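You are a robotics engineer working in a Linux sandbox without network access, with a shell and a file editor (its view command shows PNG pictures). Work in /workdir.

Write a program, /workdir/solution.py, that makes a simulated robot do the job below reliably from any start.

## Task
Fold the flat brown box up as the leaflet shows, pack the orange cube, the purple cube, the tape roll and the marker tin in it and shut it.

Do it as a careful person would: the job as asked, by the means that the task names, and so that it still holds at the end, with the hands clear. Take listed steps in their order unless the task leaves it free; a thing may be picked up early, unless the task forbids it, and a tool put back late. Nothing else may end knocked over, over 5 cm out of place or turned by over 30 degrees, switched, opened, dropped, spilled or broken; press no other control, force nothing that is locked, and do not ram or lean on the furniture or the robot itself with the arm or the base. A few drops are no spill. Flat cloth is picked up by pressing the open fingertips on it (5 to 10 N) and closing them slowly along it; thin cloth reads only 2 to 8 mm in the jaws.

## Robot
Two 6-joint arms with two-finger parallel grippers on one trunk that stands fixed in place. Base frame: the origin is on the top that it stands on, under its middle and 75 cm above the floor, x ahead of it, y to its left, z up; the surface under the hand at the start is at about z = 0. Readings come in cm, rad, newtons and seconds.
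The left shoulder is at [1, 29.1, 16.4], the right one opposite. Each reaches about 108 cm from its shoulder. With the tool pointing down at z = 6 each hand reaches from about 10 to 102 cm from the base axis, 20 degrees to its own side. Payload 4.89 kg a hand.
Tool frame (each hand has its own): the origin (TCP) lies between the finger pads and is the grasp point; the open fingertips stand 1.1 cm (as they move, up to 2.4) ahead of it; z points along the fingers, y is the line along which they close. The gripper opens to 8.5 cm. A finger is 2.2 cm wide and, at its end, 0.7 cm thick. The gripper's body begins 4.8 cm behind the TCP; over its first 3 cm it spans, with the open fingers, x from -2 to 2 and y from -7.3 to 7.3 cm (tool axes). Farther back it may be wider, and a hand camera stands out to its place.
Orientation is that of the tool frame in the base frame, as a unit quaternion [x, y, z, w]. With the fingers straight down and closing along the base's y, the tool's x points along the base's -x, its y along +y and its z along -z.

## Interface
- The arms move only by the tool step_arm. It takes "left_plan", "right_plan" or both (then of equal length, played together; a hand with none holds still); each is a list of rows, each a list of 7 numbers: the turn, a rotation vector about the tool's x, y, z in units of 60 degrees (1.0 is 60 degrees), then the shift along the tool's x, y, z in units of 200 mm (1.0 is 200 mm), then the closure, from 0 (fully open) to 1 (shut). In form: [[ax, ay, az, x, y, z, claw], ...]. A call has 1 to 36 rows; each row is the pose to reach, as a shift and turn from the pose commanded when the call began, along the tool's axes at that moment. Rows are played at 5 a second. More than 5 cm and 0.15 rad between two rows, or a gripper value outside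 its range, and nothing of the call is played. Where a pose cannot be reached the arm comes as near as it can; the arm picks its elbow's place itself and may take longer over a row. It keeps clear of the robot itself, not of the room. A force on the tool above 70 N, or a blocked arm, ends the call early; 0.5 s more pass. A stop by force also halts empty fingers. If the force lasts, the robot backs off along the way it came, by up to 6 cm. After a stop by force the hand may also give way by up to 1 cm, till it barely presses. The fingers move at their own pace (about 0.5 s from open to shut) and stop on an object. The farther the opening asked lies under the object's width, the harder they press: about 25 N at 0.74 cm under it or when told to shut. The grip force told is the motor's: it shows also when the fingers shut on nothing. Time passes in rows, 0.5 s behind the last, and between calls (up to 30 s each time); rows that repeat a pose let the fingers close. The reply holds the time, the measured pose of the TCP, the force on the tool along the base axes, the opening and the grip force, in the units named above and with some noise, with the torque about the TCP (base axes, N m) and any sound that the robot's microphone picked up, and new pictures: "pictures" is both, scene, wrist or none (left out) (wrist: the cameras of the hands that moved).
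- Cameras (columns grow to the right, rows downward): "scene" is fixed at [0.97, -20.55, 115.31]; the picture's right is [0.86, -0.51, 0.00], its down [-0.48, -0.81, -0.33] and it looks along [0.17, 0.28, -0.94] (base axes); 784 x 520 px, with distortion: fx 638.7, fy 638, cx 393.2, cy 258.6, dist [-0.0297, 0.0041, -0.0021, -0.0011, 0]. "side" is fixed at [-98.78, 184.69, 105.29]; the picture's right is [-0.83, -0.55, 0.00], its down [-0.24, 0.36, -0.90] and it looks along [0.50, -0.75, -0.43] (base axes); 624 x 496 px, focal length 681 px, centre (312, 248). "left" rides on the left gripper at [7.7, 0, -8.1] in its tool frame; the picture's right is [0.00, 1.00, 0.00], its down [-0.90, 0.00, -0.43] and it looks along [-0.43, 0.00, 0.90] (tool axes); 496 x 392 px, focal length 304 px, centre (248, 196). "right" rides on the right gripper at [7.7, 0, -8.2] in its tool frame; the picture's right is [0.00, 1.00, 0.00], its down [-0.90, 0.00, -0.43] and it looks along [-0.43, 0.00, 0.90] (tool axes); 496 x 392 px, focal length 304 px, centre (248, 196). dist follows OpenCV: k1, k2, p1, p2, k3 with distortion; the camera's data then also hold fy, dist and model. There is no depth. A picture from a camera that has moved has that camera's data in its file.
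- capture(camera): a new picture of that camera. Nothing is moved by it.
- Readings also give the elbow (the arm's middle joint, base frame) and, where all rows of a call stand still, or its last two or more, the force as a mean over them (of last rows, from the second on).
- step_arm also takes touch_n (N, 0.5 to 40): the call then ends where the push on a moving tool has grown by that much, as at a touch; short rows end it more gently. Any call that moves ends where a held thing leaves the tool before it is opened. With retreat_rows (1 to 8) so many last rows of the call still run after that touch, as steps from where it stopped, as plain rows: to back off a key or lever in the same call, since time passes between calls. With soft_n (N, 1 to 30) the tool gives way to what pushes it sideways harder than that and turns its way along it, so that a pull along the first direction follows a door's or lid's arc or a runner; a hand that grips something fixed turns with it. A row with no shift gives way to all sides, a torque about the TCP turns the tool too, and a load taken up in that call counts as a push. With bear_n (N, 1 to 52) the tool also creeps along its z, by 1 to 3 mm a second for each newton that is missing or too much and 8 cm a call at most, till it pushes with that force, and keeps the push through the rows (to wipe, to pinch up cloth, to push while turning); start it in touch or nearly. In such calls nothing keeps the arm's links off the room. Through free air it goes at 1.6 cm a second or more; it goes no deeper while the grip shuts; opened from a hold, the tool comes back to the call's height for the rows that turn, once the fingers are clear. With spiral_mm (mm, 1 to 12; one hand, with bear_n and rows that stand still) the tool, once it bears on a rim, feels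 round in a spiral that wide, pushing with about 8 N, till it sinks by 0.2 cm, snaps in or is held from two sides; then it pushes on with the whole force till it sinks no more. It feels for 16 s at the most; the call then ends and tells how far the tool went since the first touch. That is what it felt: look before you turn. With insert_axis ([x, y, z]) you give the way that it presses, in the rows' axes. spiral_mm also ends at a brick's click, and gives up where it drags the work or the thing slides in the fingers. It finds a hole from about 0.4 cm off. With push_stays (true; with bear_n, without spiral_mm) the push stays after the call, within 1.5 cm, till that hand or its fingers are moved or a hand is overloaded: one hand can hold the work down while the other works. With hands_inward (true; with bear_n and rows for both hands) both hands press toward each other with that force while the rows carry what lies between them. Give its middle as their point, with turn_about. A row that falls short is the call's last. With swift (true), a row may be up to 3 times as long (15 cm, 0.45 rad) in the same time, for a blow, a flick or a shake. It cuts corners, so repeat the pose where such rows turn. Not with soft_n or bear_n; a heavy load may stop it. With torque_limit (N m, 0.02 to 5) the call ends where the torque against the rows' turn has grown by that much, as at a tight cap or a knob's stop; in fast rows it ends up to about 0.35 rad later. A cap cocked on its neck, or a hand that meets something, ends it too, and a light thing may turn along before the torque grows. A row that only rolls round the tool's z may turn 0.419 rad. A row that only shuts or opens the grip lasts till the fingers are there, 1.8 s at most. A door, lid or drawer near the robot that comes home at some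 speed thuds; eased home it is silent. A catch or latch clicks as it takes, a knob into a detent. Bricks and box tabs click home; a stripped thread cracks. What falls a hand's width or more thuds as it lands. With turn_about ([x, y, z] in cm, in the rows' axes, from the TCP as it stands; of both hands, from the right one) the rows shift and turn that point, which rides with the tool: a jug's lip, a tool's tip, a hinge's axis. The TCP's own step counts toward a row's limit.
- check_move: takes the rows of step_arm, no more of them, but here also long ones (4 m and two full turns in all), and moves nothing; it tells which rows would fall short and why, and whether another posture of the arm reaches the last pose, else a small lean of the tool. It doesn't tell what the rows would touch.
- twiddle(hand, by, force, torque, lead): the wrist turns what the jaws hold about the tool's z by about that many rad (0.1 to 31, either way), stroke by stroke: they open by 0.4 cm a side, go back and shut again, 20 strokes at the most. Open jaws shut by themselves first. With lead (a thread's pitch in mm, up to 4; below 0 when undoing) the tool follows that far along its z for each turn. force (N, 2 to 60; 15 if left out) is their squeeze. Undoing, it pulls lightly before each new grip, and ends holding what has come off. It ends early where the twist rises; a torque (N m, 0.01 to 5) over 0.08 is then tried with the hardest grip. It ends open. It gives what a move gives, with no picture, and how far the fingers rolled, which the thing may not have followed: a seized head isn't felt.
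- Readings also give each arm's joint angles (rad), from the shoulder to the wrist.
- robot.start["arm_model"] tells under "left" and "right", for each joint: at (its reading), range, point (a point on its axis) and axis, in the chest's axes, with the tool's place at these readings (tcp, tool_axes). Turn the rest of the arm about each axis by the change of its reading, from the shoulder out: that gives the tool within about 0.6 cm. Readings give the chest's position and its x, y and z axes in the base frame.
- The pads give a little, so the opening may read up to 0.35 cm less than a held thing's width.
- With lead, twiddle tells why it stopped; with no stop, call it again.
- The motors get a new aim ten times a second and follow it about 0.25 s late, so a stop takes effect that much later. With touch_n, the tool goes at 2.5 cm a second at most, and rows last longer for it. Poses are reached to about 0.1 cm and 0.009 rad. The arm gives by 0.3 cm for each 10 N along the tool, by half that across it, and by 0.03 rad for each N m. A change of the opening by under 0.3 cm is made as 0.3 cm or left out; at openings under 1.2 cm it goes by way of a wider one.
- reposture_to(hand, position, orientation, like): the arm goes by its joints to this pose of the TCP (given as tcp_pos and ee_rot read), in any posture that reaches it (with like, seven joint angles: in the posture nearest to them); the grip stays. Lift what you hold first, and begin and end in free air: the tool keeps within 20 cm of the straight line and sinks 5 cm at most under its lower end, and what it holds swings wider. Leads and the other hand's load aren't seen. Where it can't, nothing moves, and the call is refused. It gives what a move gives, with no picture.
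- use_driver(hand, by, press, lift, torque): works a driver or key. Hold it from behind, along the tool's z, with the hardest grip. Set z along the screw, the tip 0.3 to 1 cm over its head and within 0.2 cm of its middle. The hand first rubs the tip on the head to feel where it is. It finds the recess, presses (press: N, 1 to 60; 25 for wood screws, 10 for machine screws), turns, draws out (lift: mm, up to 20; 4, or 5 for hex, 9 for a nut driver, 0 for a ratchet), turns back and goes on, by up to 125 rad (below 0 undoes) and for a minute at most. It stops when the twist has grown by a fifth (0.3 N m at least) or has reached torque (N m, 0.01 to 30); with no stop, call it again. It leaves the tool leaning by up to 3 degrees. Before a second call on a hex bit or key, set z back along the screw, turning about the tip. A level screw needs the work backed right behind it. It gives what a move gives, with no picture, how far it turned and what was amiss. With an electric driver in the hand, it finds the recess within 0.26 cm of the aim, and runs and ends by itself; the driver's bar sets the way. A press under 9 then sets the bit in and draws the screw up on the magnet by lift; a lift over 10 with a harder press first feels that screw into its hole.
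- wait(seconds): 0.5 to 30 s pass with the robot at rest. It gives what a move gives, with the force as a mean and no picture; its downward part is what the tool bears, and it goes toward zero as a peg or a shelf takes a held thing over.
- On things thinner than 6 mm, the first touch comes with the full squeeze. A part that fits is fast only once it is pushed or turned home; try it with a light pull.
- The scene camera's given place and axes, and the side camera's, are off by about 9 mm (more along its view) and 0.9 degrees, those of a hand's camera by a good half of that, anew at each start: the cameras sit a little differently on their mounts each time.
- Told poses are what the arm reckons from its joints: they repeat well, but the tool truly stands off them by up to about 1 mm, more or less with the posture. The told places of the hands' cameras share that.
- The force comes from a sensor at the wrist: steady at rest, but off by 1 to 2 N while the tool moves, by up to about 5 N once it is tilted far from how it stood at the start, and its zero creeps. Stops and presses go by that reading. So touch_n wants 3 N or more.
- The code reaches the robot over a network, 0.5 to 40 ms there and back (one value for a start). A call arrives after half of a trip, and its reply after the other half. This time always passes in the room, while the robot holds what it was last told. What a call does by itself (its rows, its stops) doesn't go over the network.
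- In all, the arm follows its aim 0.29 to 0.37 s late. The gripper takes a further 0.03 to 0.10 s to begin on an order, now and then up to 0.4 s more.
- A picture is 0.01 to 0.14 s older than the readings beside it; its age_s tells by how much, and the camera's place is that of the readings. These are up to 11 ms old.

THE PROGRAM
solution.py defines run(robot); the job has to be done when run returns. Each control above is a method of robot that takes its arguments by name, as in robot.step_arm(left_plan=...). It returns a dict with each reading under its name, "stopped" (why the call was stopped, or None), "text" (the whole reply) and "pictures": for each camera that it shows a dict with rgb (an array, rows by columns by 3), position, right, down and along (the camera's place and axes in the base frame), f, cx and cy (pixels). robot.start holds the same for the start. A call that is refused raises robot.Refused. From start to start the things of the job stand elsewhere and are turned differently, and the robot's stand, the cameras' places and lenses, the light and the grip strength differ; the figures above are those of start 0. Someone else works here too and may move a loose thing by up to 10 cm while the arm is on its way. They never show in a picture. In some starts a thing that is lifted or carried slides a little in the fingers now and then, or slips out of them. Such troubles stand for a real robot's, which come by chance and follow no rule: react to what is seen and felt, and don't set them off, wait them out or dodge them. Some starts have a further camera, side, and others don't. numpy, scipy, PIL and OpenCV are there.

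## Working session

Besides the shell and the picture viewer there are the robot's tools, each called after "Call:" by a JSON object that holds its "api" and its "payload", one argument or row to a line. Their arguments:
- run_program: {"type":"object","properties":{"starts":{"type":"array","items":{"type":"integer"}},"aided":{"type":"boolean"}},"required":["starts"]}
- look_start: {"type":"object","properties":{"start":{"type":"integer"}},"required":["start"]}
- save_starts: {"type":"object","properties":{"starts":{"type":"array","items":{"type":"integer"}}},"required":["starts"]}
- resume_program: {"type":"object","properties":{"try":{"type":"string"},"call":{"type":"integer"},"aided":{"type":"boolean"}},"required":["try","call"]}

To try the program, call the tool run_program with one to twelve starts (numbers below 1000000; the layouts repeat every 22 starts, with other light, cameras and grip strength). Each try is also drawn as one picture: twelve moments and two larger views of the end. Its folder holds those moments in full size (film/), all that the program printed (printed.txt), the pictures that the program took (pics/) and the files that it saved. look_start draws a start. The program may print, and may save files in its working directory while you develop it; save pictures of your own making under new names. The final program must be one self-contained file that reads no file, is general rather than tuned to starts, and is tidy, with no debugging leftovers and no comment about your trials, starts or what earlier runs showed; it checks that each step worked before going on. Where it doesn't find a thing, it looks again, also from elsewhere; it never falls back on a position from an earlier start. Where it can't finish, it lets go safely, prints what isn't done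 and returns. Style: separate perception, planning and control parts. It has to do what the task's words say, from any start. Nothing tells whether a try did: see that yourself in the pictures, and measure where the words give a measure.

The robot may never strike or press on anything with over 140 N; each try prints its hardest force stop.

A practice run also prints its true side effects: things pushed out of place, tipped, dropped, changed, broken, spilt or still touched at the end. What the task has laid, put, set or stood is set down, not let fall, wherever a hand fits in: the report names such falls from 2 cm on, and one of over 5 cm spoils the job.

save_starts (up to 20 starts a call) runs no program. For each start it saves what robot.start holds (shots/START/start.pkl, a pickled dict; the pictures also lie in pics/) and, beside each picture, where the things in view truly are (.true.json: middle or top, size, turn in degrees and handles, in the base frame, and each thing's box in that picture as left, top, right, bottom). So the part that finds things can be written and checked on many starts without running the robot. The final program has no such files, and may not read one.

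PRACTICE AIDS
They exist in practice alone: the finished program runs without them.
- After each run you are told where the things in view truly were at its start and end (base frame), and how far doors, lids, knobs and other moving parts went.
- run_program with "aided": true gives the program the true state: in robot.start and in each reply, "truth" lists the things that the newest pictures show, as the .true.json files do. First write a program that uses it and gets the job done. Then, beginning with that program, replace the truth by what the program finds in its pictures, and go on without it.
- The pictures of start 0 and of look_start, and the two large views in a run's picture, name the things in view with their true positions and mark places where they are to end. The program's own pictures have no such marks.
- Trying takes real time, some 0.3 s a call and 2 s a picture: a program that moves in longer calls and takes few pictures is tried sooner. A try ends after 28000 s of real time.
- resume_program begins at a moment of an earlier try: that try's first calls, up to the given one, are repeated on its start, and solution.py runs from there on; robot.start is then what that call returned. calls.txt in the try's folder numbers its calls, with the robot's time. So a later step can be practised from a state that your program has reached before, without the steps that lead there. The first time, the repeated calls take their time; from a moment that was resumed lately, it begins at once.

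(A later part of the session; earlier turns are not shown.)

```bash
cd /workdir; cat src/40_strokes.py
```

```text
# ======================================================================================
# Planning: the strokes that fold the box, in the box's frame
# ======================================================================================
# A role is one hand's share in a stroke: alternative rows of key poses, each with its room toward
# the box and its cost. A helper's `beside` names the worker's key poses that it has to keep clear of.
# A role that `presses` needs the table under its last pose.
Role = namedtuple("Role", "poses claw rooms costs beside presses", defaults=[False])
Variant = namedtuple("Variant", "offset work helps hands", defaults=[HANDS])
Stroke = namedtuple("Stroke", "name variants points tall")
Flap = namedtuple("Flap", "crease outward length offsets pins")  # pins: along the crease and behind it

SIGN = {"right": 1.0, "left": -1.0}
FLAPS = {"right side": Flap(9.4 * X, X, 5.0, (0, -5, 5), [(0, 16), (-5, 16), (5, 16)]),
         "left side": Flap(-9.4 * X, -X, 5.0, (0, -5, 5), [(0, 16), (-5, 16), (5, 16)]),
         "inner": Flap(-15.2 * Y, -Y, 5.15, (0,), [(0, 18.5), (0, 22)]),
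         "flap": Flap(33.7 * Y, Y, 4.0, (0, -5, 5), [(0, 15), (-6, 15), (6, 15), (-6, 11), (6, 11)])}
PEAKS = {"side": 152, "ear": 145, "inner": 115, "flap": 112, "wing": 158}  # card springs back by about 0.4
BACK_HELD = 64
LID_PANELS = ("lid", "flap", "right wing", "left wing")
WALL_CLAW = claw_for(3.4)
FINGER = 0.63  # from the tool's axis to the outer face of the shut fingers
RIM_Y, RIM_Z = -9.55, 5.3
FLOOR_PINS = [(0, -3, CARD), (0, -5.5, CARD), (-5, -4, CARD), (5, -4, CARD)]
SLOTS = np.array([(x, y, CARD) for y in (-3.6, 3.8) for x in (-3.8, 3.8)])
RIDING_WIDTH, LID_OVER = 6.4, 120
LID_GRIP = 14.8  # how far from its crease the fingertips hold the lid


def orientations(facings, leans=(), towards=(), cost=1.0):
    """Orientations with their costs."""
    tilts = [(0, 0)] + list(product(leans, towards))
    return [(upright(facing, lean, toward), cost * lean / 20) for lean, toward in tilts for facing in facings]


PIN_TURNS = orientations(range(0, 360, 45), (12, 24), range(0, 360, 45), 0.5)


def make_role(rows, claw=1.0, beside=None, shapes=(), touching=()):
    """A role from pairs of key poses and cost. Those that would hit the box in one of `shapes` are left out."""
    poses, costs = np.array([poses for poses, _ in rows]), np.array([cost for _, cost in rows])
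    blocks = [block for angles in shapes for name, block in raised_blocks(angles).items() if name not in touching]
    rooms = (blocks_distance(gripper_balls(poses, claw), blocks) - RADII[GRIPPER]).min((-1, -2)) + 1.2
    return Role(poses[rooms > 0], claw, rooms[rooms > 0], costs[rooms > 0], beside)


def tips_at(points, R, claw=1.0):
    return [at_tip(point, R, claw) for point in points]


def pin_role(points, shapes, beside, touching=(), turns=PIN_TURNS):
    """Pressing on the box with the shut fingers."""
    rows = [(tips_at([np.add(p, 7 * Z), p], R), cost) for p in points for R, cost in turns]
    return make_role(rows, 1.0, beside, shapes, touching)._replace(presses=True)


def tall_blocks(shapes):
    return [(T, half) for angles in shapes for T, half in raised_blocks(angles).values() if T[2, 3] > 7.0]


def make_stroke(name, variants, shapes, sway=(np.eye(4),)):
    """`shapes` are the crease angles that the box goes through, `sway` the ways it may shift meanwhile."""
    points = np.concatenate([apply(T, box_points(angles)) for angles in shapes for T in sway])
    return Stroke(name, variants, points, tall_blocks(shapes))


def flap_point(flap, offset, out, z):
    """The place `out` beyond a flap's crease and `offset` along it."""
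    return flap.crease + np.cross(Z, flap.outward) * offset + flap.outward * out + Z * z


def pressing_point(flap, offset, deg):
    """Where the shut fingertips hold a flap folded by this angle."""
    reach, (cos, sin, _) = flap.length - 1.0, heading(deg)
    return flap_point(flap, offset, reach * cos + CARD / 2 * sin + FINGER, reach * sin + CARD / 2 * (1 - cos))


def flap_stroke(name, angles):
    """Lifts a flat flap by its edge and folds it over. The inner wall then draws the front wall up."""
    flap, peak = FLAPS[name], PEAKS[name.split()[-1]]
    along = np.degrees(np.arctan2(*flap.outward[1::-1])) + np.array([90, -90])
    shapes = [{**angles, name: deg} for deg in (0, 15, 60, 100, peak)]
    shapes += [{**angles, "front": deg} for deg in (15, 45, 90) if name == "inner"]
    variants = []
    for offset in flap.offsets:
        tips = [flap_point(flap, offset, flap.length + 1.5, z) for z in (8, 0)] + [pressing_point(flap, offset, peak)]
        tips += [flap_point(flap, offset, 3.0, flap.length + 4.0)] + [(0, -11, 13), (0, -9.9, 8)] * (name == "inner")
        work = make_role([(tips_at(tips, R), cost + abs(offset) / 20) for R, cost in orientations(along, (10,), along, 2)])
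        pins = [flap_point(flap, at, -back, CARD) for at, back in flap.pins if at == offset or name == "flap"]
        variants.append(Variant(offset, work, [pin_role(pins, shapes, range(len(tips)))]))
    return make_stroke(name, variants, shapes)


def ear_signs(name):
    return SIGN[name.split()[0]], 1.0 if "back" in name else -1.0


def sweep_angles(normal, R, radius, start, peak, count):
    """The angles (rad) that shut fingers go through round an upright crease to push its flap to `peak`."""
    half = 1.1 * abs(normal @ R[:, 0]) + FINGER * abs(normal @ R[:, 1]) + CARD / 2
    return np.radians(np.linspace(start, peak - np.degrees(np.arcsin(half / radius)), count))


def ear_path(name, angles, R, count):
    """The fingertips' way round an ear's crease, from outside the side wall."""
    (sx, sy), radius, peak = ear_signs(name), 4.6, PEAKS["ear"]
    crease_x = 9.4 + 3.0 * heading(angles[PANELS[name].parent])[0]
    sweep = sweep_angles(heading(peak) * [sx, sy, 0], R, radius, -35, peak, count)
    return np.column_stack([sx * (crease_x - radius * np.sin(sweep)), sy * (9.55 + radius * np.cos(sweep)),
                            np.full(count, 2.0)])


def ear_stroke(name, angles):
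    sx, sy = ear_signs(name)
    shapes = [{**angles, name: deg} for deg in (0, 45, 90)]
    rows = []
    for R, cost in orientations(range(0, 360, 45), (8,), (90 * sy, 90 - 90 * sx), 3):
        tips = ear_path(name, angles, R, 3)
        rows.append((tips_at([tips[0] + 7 * Z, *tips, tips[1] + 6 * Z], R), cost))
    pins = [(x * sx, y * sy, CARD) for x, y in [(-5, 0), (0, -5), (5, -5), (-5, -5)]]
    return make_stroke(name, [Variant(0, make_role(rows), [pin_role(pins, shapes, range(5))])], shapes)


def roll_stroke(angles):
    """Rolls the inner wall over the ears and pinches it, while the other hand presses its tabs home."""
    shapes = [angles, {**angles, "front": 90, "inner": 30}]
    variants = []
    for x in (5, -5):
        tips = [(x, -19, 12), (x, -17, 7.5), (x, -6.8, 5.8), (x, RIM_Y, 2.0)]
        work = make_role([(tips_at(tips, R), cost) for R, cost in orientations((0, 180), (10,), (0, 180), 2)], 0.6)
        pin = pin_role([(-0.6 * x, 5, CARD), (-x, 3, CARD)], shapes, (0, 2, 3))
        press = pin_role([(-1.2 * x, RIM_Y, RIM_Z)], (), (3,), turns=orientations(range(0, 360, 45), (10,), (0, 180), 2))
        variants.append(Variant(x, work, [pin, press]))
    return make_stroke("roll", variants, shapes)


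def behind_lid(deg, depth):
    """A point just behind the lid, `depth` under its far edge, with the lid at this angle."""
    below = np.interp(deg, [75, 90], [0, 1]) * (heading(deg)[0] * Y + (heading(deg)[1] - 1) * Z) + Z
    edge = apply(panel_frame("lid", {"lid": deg}), [0, 33.7, CARD / 2])
    return edge + 0.2 * Y - depth * below


def riding_pose(R, point, lean, width=RIDING_WIDTH):
    """The pose with the inner edge of the rear fingertip at a point and the wrist leaning back."""
    R, rear = turn(-X, lean) @ R, np.sign(R[1, 1])
    return at_tip(point + 0.35 * rear * R[:, 1], R, claw_for(width), rear)


def riding_way(start, end):
    """The rear fingertip's places, and the leans, that swing the lid from one angle to another."""
    degs, first = np.linspace(start, end, int(abs(end - start)) // 4 + 2), np.interp(start, [0, 8, 30], [0.1, 1.0, 1.8])
    depths = np.interp(degs, [max(start, 40), max(start + 20, 70), 110], [first, 1.2, 0.8])
    return np.array([behind_lid(*both) for both in zip(degs, depths)]), np.interp(degs, [80, 120], [10, 25])


def riding_keys(start, end, R, x):
    """The key poses of a ride from a lid at rest at the angle `start`."""
    points, leans = riding_way(start, end)
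    keys = [(points[0] + [0, 3, 8], leans[0]), (points[0] + [0, 3, 0.5], leans[0])]
    keys += [(points[i], leans[i]) for i in (len(points) // 2, -1)]
    return [riding_pose(R, point + x * X, lean) for point, lean in keys]


def swing_stroke(angles):
    """Swings the lid up, so that it stays off the table."""
    shapes = [{**angles, "lid": deg} for deg in (angles["lid"], 10, 45, 90)]
    turns = orientations((0, 180), (10,), (0, 180), 2)
    work = make_role([(riding_keys(angles["lid"], 90, R, 0), cost) for R, cost in turns], claw_for(RIDING_WIDTH))
    return make_stroke("swing", [Variant(0, work, [pin_role(FLOOR_PINS, shapes, range(4))])], shapes)


def holding_pose(R, x, back):
    """The pose in which a hand that took the upright lid with orientation R holds the back wall at an angle.
    It leans against the lid's crease, which would otherwise give in place of the back wall's."""
    angles = {"back": back, "lid": 90 - back + np.interp(back, [0, 50, 82], [0, 2, 4])}
    tip = apply(panel_frame("lid", angles), [x, 15 + LID_GRIP, CARD])
    return at_tip(tip, turn(-X, np.interp(back, [30, 82], [0, 20])) @ R)


def wing_path(sign, R, count, grip):
    """The fingertips' way round a wing's crease while the upright lid is held at the height and depth of `grip`."""
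    radius, peak = 3.3, PEAKS["wing"]
    sweep = sweep_angles(heading(90 - peak) * [sign, 1, 0], R, radius, -50, peak, count)
    return np.column_stack([sign * (8.85 + radius * np.cos(sweep)), grip[1] + 0.15 - radius * np.sin(sweep),
                            np.full(count, grip[2] + 0.3)])


def lid_stroke(angles, wings):
    """Takes hold of the lid, stands the back wall up by it and holds it while the wings are folded."""
    shapes = [angles] + [{**angles, "back": 0, "lid": deg} for deg in (90, LID_OVER)]
    holding = {**angles, "back": BACK_HELD, "lid": 90 - BACK_HELD, "flap": 172}
    grip = apply(holding_pose(upright(0), 0, BACK_HELD), [0, 0, tip_ahead(1.0)])
    helps = [pin_role(FLOOR_PINS, shapes + [holding], (0, 3, 4, 5))]
    for wing in wings:
        sign = SIGN[wing.split()[0]]
        turns = orientations(range(0, 360, 45), (15, 30, 45), [270 + sign * deg for deg in (0, 40, 80, 110)], 0.4)
        paths = [(wing_path(sign, R, 4, grip), R, cost) for R, cost in turns]
        helps.append(make_role([(tips_at([tips[0] + 6 * Z, *tips], R), cost) for tips, R, cost in paths],
                               1.0, (6,), [holding], (wing,)))
    variants = []
    for x in (0, -2, 2):
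        rows = [(riding_keys(angles["back"] + angles["lid"], LID_OVER, R, x)
                 + [holding_pose(R, x, back) for back in (0, 82, BACK_HELD)], cost + abs(x) / 5)
                for R, cost in orientations((0, 180), (10, 20), (0, 180), 0.6)]
        variants.append(Variant(x, make_role(rows, 0.5), helps))
    sway = [hinge(grip, Z, deg) for deg in (0, -7, 7)]
    return make_stroke("lid", variants, shapes + [{**holding, "back": 45, "lid": 20}], sway)


def grasp_poses(name, places, facings, lean):
    """Poses above and at a good in these places. The wrist leans about the line on which the fingers close."""
    good, (cos, sin, _) = GOODS[name], heading(abs(lean))
    depth = (good.height / 2 - 0.35 - 1.1 * sin) / cos
    turns = [upright(facing, lean, facing) for facing in facings]
    poses = np.array([at_tip(place + good.height / 2 * Z + depth * R[:, 2], R, claw_for(good.width))
                      for place in places for R in turns])
    return np.stack([shifted(poses, 9 * Z), poses], 1)


def pack_stroke(scene, name):
    """Sets a good down in the box. A variant's offset is the pair of poses in which its hand takes the good up."""
    good, lying, variants = GOODS[name], scene.goods[name], []
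    around = replace(scene, box=None, goods={key: T for key, T in scene.goods.items() if key != name})
    slots = [slot for slot in SLOTS if goods_distance(slot, scene.packed) > good.radius + 0.5]
    for hand, lean in product(HANDS, (0, 12, -12, 22, -22)):
        picks = grasp_poses(name, [lying[:3, 3]], yaw_of(lying) + np.arange(0, 360, good.period), lean)
        rooms = arm_room(around, hand, picks, claw_for(good.width + 2.5))[0].min(1)
        if rooms.max() > 0 and slots:
            rows = [(keys, abs(lean) / 5 / good.height) for keys in grasp_poses(name, slots, range(0, 360, 15), lean)]
            role = make_role(rows, claw_for(good.width + 1.2), None, [scene.angles])
            beside = (goods_distance(gripper_balls(role.poses, role.claw), scene.packed) - RADII[GRIPPER]).min((1, 2))
            role = role._replace(rooms=np.minimum(np.minimum(role.rooms, beside + 0.8), rooms.max() + 0.5))
            variants.append(Variant(picks[rooms.argmax()], role, [], (hand,)))
    return make_stroke(name, variants, [scene.angles])


def shutting_point(R, x, back, lid, reach=14.0):
    """Where the shut fingertips touch the lid's outside, `reach` from its crease."""
    frame = panel_frame("lid", {"back": back, "lid": lid})
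    sides = R[:, :2].T @ -frame[:3, 2]
    corner = R[:, :2] @ (np.tanh(8 * sides) * [1.1, FINGER])
    return apply(frame, [x, 15.0 + reach, 0]) + corner


def shut_stroke(angles):
    shapes = [angles] + [{**angles, "back": back, "lid": lid} for back, lid in ((62, 33), (90, 55), (90, 90))]
    variants = []
    for x in (-2, 2):
        rows = []
        for facing, (lean, toward) in product((90, 270), [(12, 90), (20, 45), (20, 135), (22, 90)]):
            R = upright(facing, lean, toward)
            tips = [(x, 30, 24), (x, 30, 15)] + [shutting_point(R, x, *both) for both in ((62, 33), (90, 55), (90, 90))]
            rows.append((tips_at(tips, R), (lean - 12) / 20 + 0.5 * (facing == 270)))
        pin = pin_role([(-2.5 * x, RIM_Y, RIM_Z)], shapes[:3], (0, 2, 3), ("front", "rim", "inner", "right front ear", "left front ear"))
        variants.append(Variant(x, make_role(rows), [pin]))
    return make_stroke("shut", variants, shapes)


# ======================================================================================
# Planning: which hand does what
# ======================================================================================
Plan = namedtuple("Plan", "score room stroke hand offset work helps")
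AMPLE = 3.0  # more room than this is no gain


def arm_room(scene, hand, poses, claw, tall=()):
    """The room around an arm in these poses, and its balls. `tall` are blocks that its links must miss."""
    q = joints_for(hand, poses)
    balls = balls_of(hand, q, claw)
    room = np.minimum.reduce([own_clearance(hand, q, balls),
                              (scene.furniture_distance(balls[..., 3:, :]) - RADII[3:]).min(-1),
                              (blocks_distance(balls[..., ~GRIPPER, :], tall) - RADII[~GRIPPER]).min(-1)])
    return np.nan_to_num(room, nan=-99.0), balls


def role_options(scene, role, hand, tall, bound):
    """The rows of a role that score over `bound` with the box where it lies: numbers, rooms, the arm's balls."""
    poses = scene.box @ role.poses
    q = joints_for(hand, poses)
    with np.errstate(invalid="ignore"):
        usable = np.abs(np.diff(q, axis=1)).max((1, 2), initial=0.0) < 2.5
    if role.presses:
        usable &= poses[:, -1, 0, 3] > TABLE_REAR
    rows, rooms = np.flatnonzero(usable), np.minimum(role.rooms, AMPLE)[usable]
    for key in np.roll(range(poses.shape[1]), -1):
        if len(rows):
            rooms = np.minimum(rooms, arm_room(scene, hand, poses[rows, key], role.claw, tall)[0])
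            good = rooms - role.costs[rows] > bound
            rows, rooms = rows[good], rooms[good]
    order = np.argsort(role.costs[rows] - rooms, kind="stable")
    return rows[order], rooms[order], balls_of(hand, q[rows[order]], role.claw)


def plan_variant(scene, stroke, variant, hand, bound):
    tall, work, best = [(scene.box @ T, half) for T, half in stroke.tall], variant.work, None
    rows, rooms, balls = role_options(scene, work, hand, tall, bound)
    helpers = []
    for role in variant.helps if len(rows) else ():
        helpers.append((role, *role_options(scene, role, other(hand), tall, bound)))
        if not len(helpers[-1][1]):
            return None
    for row, room, keys in list(zip(rows, rooms, balls))[:6]:
        cost, helps, leeway = work.costs[row], [], 0.0
        for role, help_rows, help_rooms, help_balls in helpers:
            if room - cost <= bound:
                break
            apart = np.min([ball_gaps(help_balls, GUARD, keys[key], GUARD).min(1) for key in role.beside], 0)
            both = np.minimum(apart, help_rooms)
            j = np.argmax(both - role.costs[help_rows] + 0.02 * np.minimum(apart, 8))
            room, leeway = min(room, both[j]), max(leeway, role.costs[help_rows[j]])
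            helps.append(role.poses[help_rows[j]])
        if len(helps) == len(helpers) and room - cost - leeway > bound:
            best = Plan(room - cost - leeway, room, stroke, hand, variant.offset, work.poses[row], helps)
            bound = best.score
    return best


def plan_stroke(scene, stroke, bound=-3.0):
    """The best choice of hands and poses for a stroke with the box where it lies; None if none beats `bound`."""
    best = None
    for variant in stroke.variants:
        for hand in variant.hands:
            best = plan_variant(scene, stroke, variant, hand, best.score if best else bound) or best
    return best


# ======================================================================================
# Planning: where the box has to lie, and how it gets there
# ======================================================================================
class Table:
    """The room around the box at every place of a lattice, and the cheapest ways there from where it lies."""
    XS, YS, YAWS = np.arange(6.0, 47), np.arange(-32.0, 35), np.arange(-100.0, 101, 5)
    CELL, RIM = 0.5, 45.0

    def __init__(self, scene):
        xs, ys = (np.arange(a[0] - self.RIM, a[-1] + self.RIM, self.CELL) for a in (self.XS, self.YS))
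        ground = np.stack([*np.meshgrid(xs, ys, indexing="ij"), np.full((len(xs), len(ys)), 0.5)], -1)
        self.scene, self.corner = scene, ground[0, 0, :2]
        tray = [] if scene.tray is None else [(scene.tray, np.array([*TRAY_SIZE / 2, 9]))]
        self.flat_map = np.minimum(scene.furniture_distance(ground), blocks_distance(ground, tray)).astype(np.float32) - 0.5
        self.points = box_points(scene.angles)
        feet = footprints(10.2 if self.points[:, 2].max() > 2 else 8.0)
        self.raised_map = np.minimum(self.flat_map, rod_distance(ground, feet)).astype(np.float32)

    def maps_for(self, points):
        """Pairs of distance map and points. Flat card slides under the robot's feet, raised card does not."""
        raised = points[:, 2] > 2 * CARD
        thinned = lambda part: np.unique((part[:, :2] / self.CELL).round(), axis=0) * self.CELL
        return (self.flat_map, thinned(points[~raised])), (self.raised_map, thinned(points[raised]))

    def room_at(self, places, points):
        rooms = []
        for distances, part in self.maps_for(points):
            cells = (apply_all(places, np.column_stack([part, 0 * part[:, 0]]))[..., :2] - self.corner) / self.CELL
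            rooms.append(ndimage.map_coordinates(distances, np.moveaxis(cells, -1, 0), order=1, mode="nearest")
                         .min(-1, initial=99.0))
        return np.minimum(*rooms)

    def room_all_over(self, points):
        rooms = np.full((len(self.XS), len(self.YS), len(self.YAWS)), 99.0, np.float32)
        for (distances, part), (k, yaw) in product(self.maps_for(points), enumerate(self.YAWS)):
            room = rooms[..., k].copy()
            for i, j in ((part @ turn(Z, yaw)[:2, :2].T + self.RIM) / self.CELL).round().astype(int):
                np.minimum(room, distances[i::2, j::2][:len(self.XS), :len(self.YS)], out=room)
            rooms[..., k] = room
        return rooms

    def place(self, node):
        return planar(self.XS[node[0]], self.YS[node[1]], self.YAWS[node[2]])

    def explore(self):
        """Finds the effort of sliding the box to each place. Narrow passages count many times over."""
        rooms, box = self.room_all_over(self.points), self.scene.box
        here = tuple(np.abs(axis - value).argmin() for axis, value in
                     zip((self.XS, self.YS, self.YAWS), (*box[:2, 3], yaw_of(box))))
        toll = np.where(rooms >= min(-0.7, rooms[here] - 0.4), 1 + np.maximum(2 - rooms, 0) ** 4, np.inf)
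        number, links = np.arange(rooms.size).reshape(rooms.shape), []
        for step in list(product((1, 0, -1), repeat=3))[:13]:
            a, b = (tuple(slice(max(-s * way, 0), n - max(s * way, 0)) for s, n in zip(step, rooms.shape)) for way in (1, -1))
            length = np.linalg.norm(np.multiply(step, (1, 1, 1.3))) * (toll[a] + toll[b]) / 2
            free = np.isfinite(length)
            links.append((length[free], number[a][free], number[b][free]))
        lengths, starts, ends = map(np.concatenate, zip(*links))
        graph = sparse.csr_matrix((lengths, (starts, ends)), (rooms.size,) * 2)
        effort, self.before = dijkstra(graph, False, number[here], return_predecessors=True)
        self.effort = effort.reshape(rooms.shape)

    def best_place(self, stroke, samples=150):
        """The reachable place where a stroke has most room for little effort: its node and the plan there."""
        rooms, rng = self.room_all_over(stroke.points), np.random.default_rng(0)
        penalty = 0.5 * np.maximum(2.0 - rooms, 0) + 0.01 * self.effort + 0.1 * np.maximum(12 - self.XS, 0)[:, None, None]
        penalty[rooms < 0.3] = np.inf
        nodes = np.argwhere(np.isfinite(penalty))
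        nodes = nodes[rng.permutation(len(nodes))[:samples]]
        found, tried = [(-6.0, None, None)], set()

        def consider(node, bound):
            node = tuple(np.clip(node, 0, np.array(rooms.shape) - 1))
            if node not in tried and bound + penalty[node] < AMPLE:
                tried.add(node)
                plan = plan_stroke(replace(self.scene, box=self.place(node)), stroke, bound + penalty[node])
                if plan and plan.score - penalty[node] > found[-1][0]:
                    found.append((plan.score - penalty[node], node, plan))
                    found.sort(key=lambda entry: -entry[0])

        for node in sorted(map(tuple, nodes), key=lambda node: penalty[node]):
            consider(node, found[0][0] - 0.7 * (found[0][0] < 1.0))
        for spread in np.linspace(3.0, 0.7, samples if len(found) > 1 else 0):
            node = found[rng.integers(min(len(found) - 1, int(spread + 0.5)))][1]
            consider(node + rng.normal(0, spread, 3).round().astype(int), found[0][0] + 0.05)
        return found[0]

    def best_of(self, strokes):
        """The best place for the first of some strokes that has a good one, or else for any."""
        best = (-9.0, None, None)
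        for stroke in strokes:
            best = max(best, self.best_place(stroke), key=lambda entry: entry[0])
            if best[0] > 1.0:
                break
        if best[2] is None or best[2].room < 0.2:
            best = max([best, self.best_place(strokes[0], 700)], key=lambda entry: entry[0])
        if best[2] is None or best[2].room < 0:
            raise Failed(f"there is no place with room for the {strokes[0].name}")
        return best

    def way_to(self, node):
        """Places, about 1 cm apart, from where the box lies to a node, straight wherever that is no tighter."""
        numbers = [np.ravel_multi_index(node, self.effort.shape)]
        while self.before[numbers[-1]] >= 0:
            numbers.append(self.before[numbers[-1]])
        stops = [self.scene.box] + [self.place(np.unravel_index(n, self.effort.shape)) for n in numbers[-2::-1] or numbers]
        rooms, way, i = np.minimum(self.room_at(np.array(stops), self.points), 2.0), [stops[0]], 0
        while i < len(stops) - 1:
            for j in range(len(stops) - 1, i, -1):
                distance, angle = gap(stops[i], stops[j])
                line = np.array([blend(stops[i], stops[j], s) for s in np.linspace(0, 1, int(distance + 15 * angle) + 2)])
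                needed = np.interp(np.linspace(i, j, len(line)), range(len(rooms)), rooms) - 0.4
                if j == i + 1 or (self.room_at(line, self.points) >= needed).all():
                    way, i = way + list(line[1:]), j
                    break
        return np.array(way)


def sliding_role(angles):
    """The grips by which the box can be slid: a pinch on a standing wall, or open fingers on the flat blank."""
    walls = [((9.4 * s, y), 90) for side, s in SIGN.items() if angles[side + " side"] > 55 for y in (-4, 0, 4)]
    walls += [((x, RIM_Y), 0) for x in (-4, 0, 4) if angles["rim"] > 70]
    rows = [(tips_at([(*spot, 10), (*spot, 2.8)], R), cost) for spot, along in walls
            for R, cost in orientations((along, along + 180), (12, 24), (along, along + 180))]
    if rows:
        return make_role(rows, WALL_CLAW, None, [angles], [name for name in PANELS if name not in LID_PANELS])
    return make_role([(tips_at([(x, y, 7), (x, y, CARD)], R, 0.0), np.hypot(x, y - 7) / 8) for x in (-4, 0, 4)
                      for y in (-3, 2, 7, 12, 17) for R, _ in orientations(range(0, 360, 45))], 0.0)


def plan_slide(scene, way):
    """The hand and grip that take the box farthest along a way: the hand, its key poses, and how many places."""
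    role, tall, best = sliding_role(scene.angles), tall_blocks([scene.angles]), (-99.0, None, None, 0)
    for hand in HANDS:
        alive, rooms, last = np.arange(len(role.poses)), np.minimum(role.rooms, AMPLE), None
        for count, place in enumerate(way, 1):
            poses = place @ role.poses[alive]
            room = arm_room(scene, hand, poses, role.claw, [(place @ T, half) for T, half in tall])[0].min(1)
            roll = joints_for(hand, poses[:, 1])[:, 5]
            good = (room > 0.5) & (np.abs(roll - (roll if last is None else last)) < 1)
            alive, rooms, last = alive[good], np.minimum(rooms, room)[good], roll[good]
            if not len(alive):
                break
            scores = 0.25 * count + 2.0 * (count == len(way)) + rooms - role.costs[alive]
            if count > 1 and scores.max() > best[0]:
                best = (scores.max(), hand, role.poses[alive[scores.argmax()]], count)
    return best[1:] + (role.claw,)


# ======================================================================================
# Planning: where to look from
# ======================================================================================
CAMERA = np.array([7.7, 0, -8.1])
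SIGHT = unit([-0.26, 0, 0.97])  # the middle of what the fingers leave free of the picture


def hidden_by(eye, points, balls, radii):
    """Which points lie behind some ball as seen from each eye."""
    rays, offsets = points - eye[..., None, :], balls - eye[..., None, :]
    lengths = np.linalg.norm(rays, axis=-1)[..., None]
    along = rays @ np.swapaxes(offsets, -1, -2) / lengths
    aside = (offsets ** 2).sum(-1)[..., None, :] - along ** 2
    return ((aside < radii ** 2) & (along > 2.5) & (along < lengths)).any(-1)


def plan_views(scene, hand, q, claw, neighbour, points, distances):
    """Poses from which a hand's camera sees the points, best first, each with its merit."""
    turns = np.array([upright(facing, lean, facing + toward) for facing in range(0, 360, 30)
                      for lean, toward in ((0, 0), (15, 0), (18, 90), (18, 180), (18, 270))])
    middle = (points.min(0) + points.max(0)) / 2
    poses = np.array([pose(middle - R @ (CAMERA + distance * SIGHT), R) for R in turns for distance in distances])
    goals = joints_for(hand, poses)
    free = clearance(scene, hand, goals, claw, neighbour) > 2.0
    poses, goals = poses[free], goals[free]
    eyes = poses[:, :3, 3] + poses[:, :3, :3] @ CAMERA
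    rays = (points - eyes[:, None]) @ poses[:, :3, :3] @ turn(Y, -25.5)
    seen = (np.abs(rays[..., 0]) < 0.6 * rays[..., 2]) & (np.abs(rays[..., 1]) < 0.77 * rays[..., 2])
    seen &= ~hidden_by(eyes, points, balls_of(hand, goals, claw), RADII) & ~hidden_by(eyes, points, neighbour, RADII)
    merit = seen.mean(1) - 0.05 * np.linalg.norm(goals - q, axis=1) - 0.004 * np.linalg.norm(eyes - middle, axis=1)
    return [(merit[i], hand, poses[i]) for i in np.argsort(-merit)]
```

```bash
cd /workdir; cat src/30_motion.py src/50_control.py
```

```text
# ======================================================================================
# Planning: free space
# ======================================================================================
@dataclass
class Scene:
    """What is known of the things on the table."""
    box: np.ndarray = None
    angles: dict = field(default_factory=lambda: dict.fromkeys(PANELS, 0.0))
    leaflet: np.ndarray = None
    tray: np.ndarray = None
    clutter: tuple = ()
    goods: dict = field(default_factory=dict)  # poses of those outside the box
    packed: dict = field(default_factory=dict)  # poses of those inside, in the box's frame

    def furniture_distance(self, points):
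        """Distance to all things but the box."""
        distance = np.minimum(blocks_distance(points, self.clutter), goods_distance(points, self.goods))
        if self.tray is not None:
            distance = np.minimum(distance, tray_distance(points, self.tray))
        return distance if self.leaflet is None else np.minimum(distance, leaflet_distance(points, self.leaflet))

    def box_distance(self, points):
        """Distance to the raised panels of the box."""
        blocks = raised_blocks(self.angles).values() if self.box is not None else ()
        return blocks_distance(points, [(self.box @ T, half) for T, half in blocks])


def own_clearance(hand, q, balls):
    """How far an arm is from its joints' ends (1 cm for 0.015 rad), from itself, the other's foot and the post."""
    far, fore = GRIPPER | (PARTS == "wrist"), PARTS == "fore"
    room = np.minimum.reduce([
        np.minimum(q - JOINT_LOW, JOINT_HIGH - q).min(-1) / 0.015,
        ball_gaps(balls[..., far, :], RADII[far], balls[..., HEAVY, :], GUARD[HEAVY] + 0.8),
        ball_gaps(balls[..., GRIPPER, :], RADII[GRIPPER], balls[..., fore, :], RADII[fore] + 0.5),
        ball_gaps(balls[..., 6:, :], GUARD[6:], FEET[other(hand)], GUARD[:3]),
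        (rod_distance(balls[..., 6:, :], POST) - RADII[6:]).min(-1) - 0.5])
    return np.nan_to_num(room, nan=-99.0)


def clearance(scene, hand, q, claw, neighbour=None):
    """The least room around an arm at joint angles q. `neighbour` holds the other arm's balls."""
    balls = balls_of(hand, q, claw)
    moving = balls[..., 3:, :]
    solid = np.minimum.reduce([scene.box_distance(moving), scene.furniture_distance(moving), moving[..., 2] - CARD])
    room = np.minimum(own_clearance(hand, q, balls), (solid - RADII[3:]).min(-1))
    if neighbour is not None:
        room = np.minimum(room, ball_gaps(balls, GUARD, neighbour, GUARD))
    return np.nan_to_num(room, nan=-99.0)


def joint_line(a, b, step=0.04):
    return np.linspace(a, b, int(np.abs(b - a).max() / step) + 2)


def find_route(room_at, start, goal, tries=400):
    """Joint-space corners of a free way from start to goal (two trees that grow toward each other).
    The way keeps 2.5 cm of room, less only near ends that have less. Returns None if there is none."""
    rng = np.random.default_rng(0)
    ends = np.array([start, goal])
    end_room = np.minimum(room_at(ends) - 0.25, 2.5)

    def free_part(a, b):
        line = joint_line(a, b)
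        from_ends = np.linalg.norm(line[:, None] - ends, axis=-1)
        needed = np.minimum((end_room + 2.5 * from_ends).min(1), 2.5)
        blocked = np.flatnonzero(room_at(line) < needed)
        return (line, True) if len(blocked) == 0 else (line[:blocked[0]], False)

    if free_part(start, goal)[1]:
        return [start, goal]
    trees = [[[start]], [[goal]]]
    for k in range(tries):
        target = blend_joints(start, goal, rng.uniform()) + rng.normal(0, 0.25 + 0.5 * k / tries, 6) * [1, 1, 1, 1, 0.6, 2]
        joined = []
        for tree in trees:
            branch = min(tree, key=lambda way: np.linalg.norm(way[-1] - target))
            line, whole = free_part(branch[-1], target)
            if len(line) > 2:
                tree.append(branch + [line[-1] if whole else line[-2]])
                target = tree[-1][-1]
            joined.append(tree[-1] if len(line) > 2 and (whole or not joined) else None)
        if all(way is not None for way in joined):
            way = joined[0] + joined[1][-2::-1]
            way = way if way[0] is start else way[::-1]
            for _ in range(30):
                dense = np.concatenate([joint_line(a, b, 0.15)[:-1] for a, b in zip(way, way[1:])] + [[goal]])
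                i, j = np.sort(rng.integers(len(dense), size=2))
                if j > i + 1 and free_part(dense[i], dense[j])[1]:
                    way = [*dense[:i + 1], *dense[j:]]
            return way
        trees.reverse()
    return None


def blend_joints(a, b, share):
    return a + share * (b - a)


# ======================================================================================
# Control
# ======================================================================================
class Arms:
    """Moves the hands by poses in the base frame and keeps track of what they were told."""
    MAX_ROWS = 36

    def __init__(self, robot):
        self.robot, self.reply = robot, robot.start
        self.aim = {hand: self.pose(hand) for hand in HANDS}
        self.claw = {hand: round(claw_for(self.width(hand)), 1) for hand in HANDS}
        self.pressing = {hand: 0.0 for hand in HANDS}
        self.carrying = {hand: False for hand in HANDS}

    def pose(self, hand):
        return pose(self.reply[hand + "_tcp_pos"], Rotation.from_quat(self.reply[hand + "_ee_rot"]).as_matrix())

    def joints(self, hand):
        return np.delete(self.reply[hand + "_joint angles"], 2)

    def force(self, hand):
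        return np.array(self.reply[hand + "_contact_force"])

    def width(self, hand):
        return self.reply[hand + "_grip_width"]

    def tip(self, hand):
        return apply(self.pose(hand), [0, 0, tip_ahead(self.claw[hand])])

    def balls(self, hand):
        return balls_of(hand, self.joints(hand), claw_for(self.width(hand)))

    def squeeze(self, hand):
        return self.reply[hand + "_gripper_force"]

    def encode(self, hand, rows):
        moves = np.linalg.inv(self.aim[hand]) @ np.array([T for T, _ in rows])
        turns = Rotation.from_matrix(moves[:, :3, :3]).as_rotvec() / (np.pi / 3)
        return np.column_stack([turns, moves[:, :3, 3] / 20, [claw for _, claw in rows]]).tolist()

    def play(self, hand, rows, partner=(), **options):
        """Plays rows of (pose, claw), with as many `partner` rows for the other hand if they are given.
        Returns whether a touch that was asked for ended them."""
        hitches = 0
        while rows:
            turned = [gap(self.aim[hand], T)[1] > 2.8 for T, _ in rows[:self.MAX_ROWS]] + [True]
            part = rows[:turned.index(True)]
            plans = {hand + "_plan": self.encode(hand, part)}
            if partner:
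                plans[other(hand) + "_plan"] = self.encode(other(hand), partner[-len(rows):][:len(part)])
            self.reply = self.robot.step_arm(**plans, **options)
            stopped = self.reply["stopped"] or "out of reach" * ("out of reach" in self.reply["text"])
            if stopped and "as much as was asked" not in stopped: print("STOP", stopped, self.joints("left"), self.joints("right"))
            row = re.search(r"row (\d+)", stopped)
            done = min(int(row[1]), len(part)) if row else len(part)
            self.aim[hand], self.claw[hand] = part[done - 1]
            if partner:
                self.aim[other(hand)] = partner[done - 1 - len(rows)][0]
            self.pressing[hand], rows = options.get("bear_n", 0.0), rows[done:]
            if not stopped:
                continue
            self.aim[hand], hitches = self.pose(hand), hitches + 1
            if "as much as was asked" in stopped or ("touch_n" in options and "passed its limit" in stopped):
                return True
            if stopped == "out of reach":
                raise FellShort(f"the {hand} hand did not reach its pose")
            if "left the tool" not in stopped or self.carrying[hand] or hitches > 8:
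                raise Failed(f"the {hand} hand's move ended early ({stopped})")
            rows, partner = self.bridge(self.aim[hand], self.claw[hand], *part[done - 1], 2.0) + rows, ()
        return False

    @staticmethod
    def bridge(start, start_claw, goal, claw, step):
        """The rows of a straight line, at most `step` cm each."""
        distance, angle = gap(start, goal)
        count = int(max(distance / step, angle / min(0.13, 0.06 * step + 0.02))) + 1
        return [(blend(start, goal, k / count), float(start_claw + (claw - start_claw) * k / count))
                for k in range(1, count + 1)]

    def follow(self, hand, poses, claw=None, step=4.0, settle=0, **options):
        """Goes through poses in straight lines and stands for `settle` rows."""
        rows = [(self.aim[hand], self.claw[hand])]
        for target in zip(poses, np.broadcast_to(self.claw[hand] if claw is None else claw, len(poses))):
            rows += self.bridge(*rows[-1], *target, step)
        return self.play(hand, rows[1:] + rows[-1:] * settle, **options)

    def shift(self, hand, by, **options):
        return self.follow(hand, [shifted(self.aim[hand], by)], **options)

    def feel(self, hand, by, force=4.0, step=0.12):
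        """Moves slowly until the hand touches something; returns whether it did."""
        return self.shift(hand, by, step=step, touch_n=force)

    def grip(self, hand, claw):
        self.play(hand, [(self.aim[hand], claw)] * 3)

    def wait(self, seconds):
        self.reply = self.robot.wait(seconds=seconds)

    def press(self, hand, force):
        """Bears straight down on what is under the fingertips and keeps doing so while the other hand works.
        As the arm gives it also pushes sideways, so it then yields to that side."""
        options = dict(bear_n=force, push_stays=True, insert_axis=(-Z @ self.aim[hand][:3, :3]).tolist())
        self.play(hand, [(self.aim[hand], self.claw[hand])] * 10, **options)
        f0=self.force(hand); p0=self.pose(hand)[:3,3]
        self.play(hand, [(shifted(self.aim[hand], 0.02 * self.force(hand) * [1, 1, 0]), self.claw[hand])] * 4, **options)
        print('   press',f0,self.force(hand),self.pose(hand)[:3,3]-p0)
        self.aim[hand] = self.pose(hand)

    def withdraw(self, hand, by):
        """Moves off from a contact, then takes the measured pose as the aim."""
        sunk = -0.035 * self.pressing[hand] * Z
        self.aim[hand] = shifted(self.aim[hand], sunk)
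        with suppress(FellShort):
            self.shift(hand, np.asarray(by) - sunk, step=2.0)
        self.aim[hand] = self.pose(hand)

    def travel(self, scene, hand, goal, claw):
        """Takes a hand through free space to a pose, or to joint angles. Returns False if no way is free."""
        start, neighbour = self.joints(hand), self.balls(other(hand))
        end = goal if goal.ndim == 1 else joints_for(hand, goal)
        claws = {claw_for(self.width(hand))} if self.carrying[hand] else {self.claw[hand], claw}
        room_at = lambda q: np.min([clearance(scene, hand, q, c, neighbour) for c in claws], axis=0)
        way = find_route(room_at, start, end) if room_at(end) > 0 else None
        if way is None:
            return False
        dense = tcp_for(hand, np.concatenate([joint_line(a, b, 0.008) for a, b in zip(way, way[1:])]))
        self.aim[hand] = last = self.pose(hand)
        rows = []
        for k, T in enumerate(dense):
            distance, angle = gap(last, T)
            if distance > 3.0 or angle > 0.11 or k == len(dense) - 1:
                rows.append((T, claw))
                last = T
        try:
            self.play(hand, rows + rows[-1:])
        except FellShort:
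            return False
        self.aim[hand] = self.pose(hand)
        return True
```

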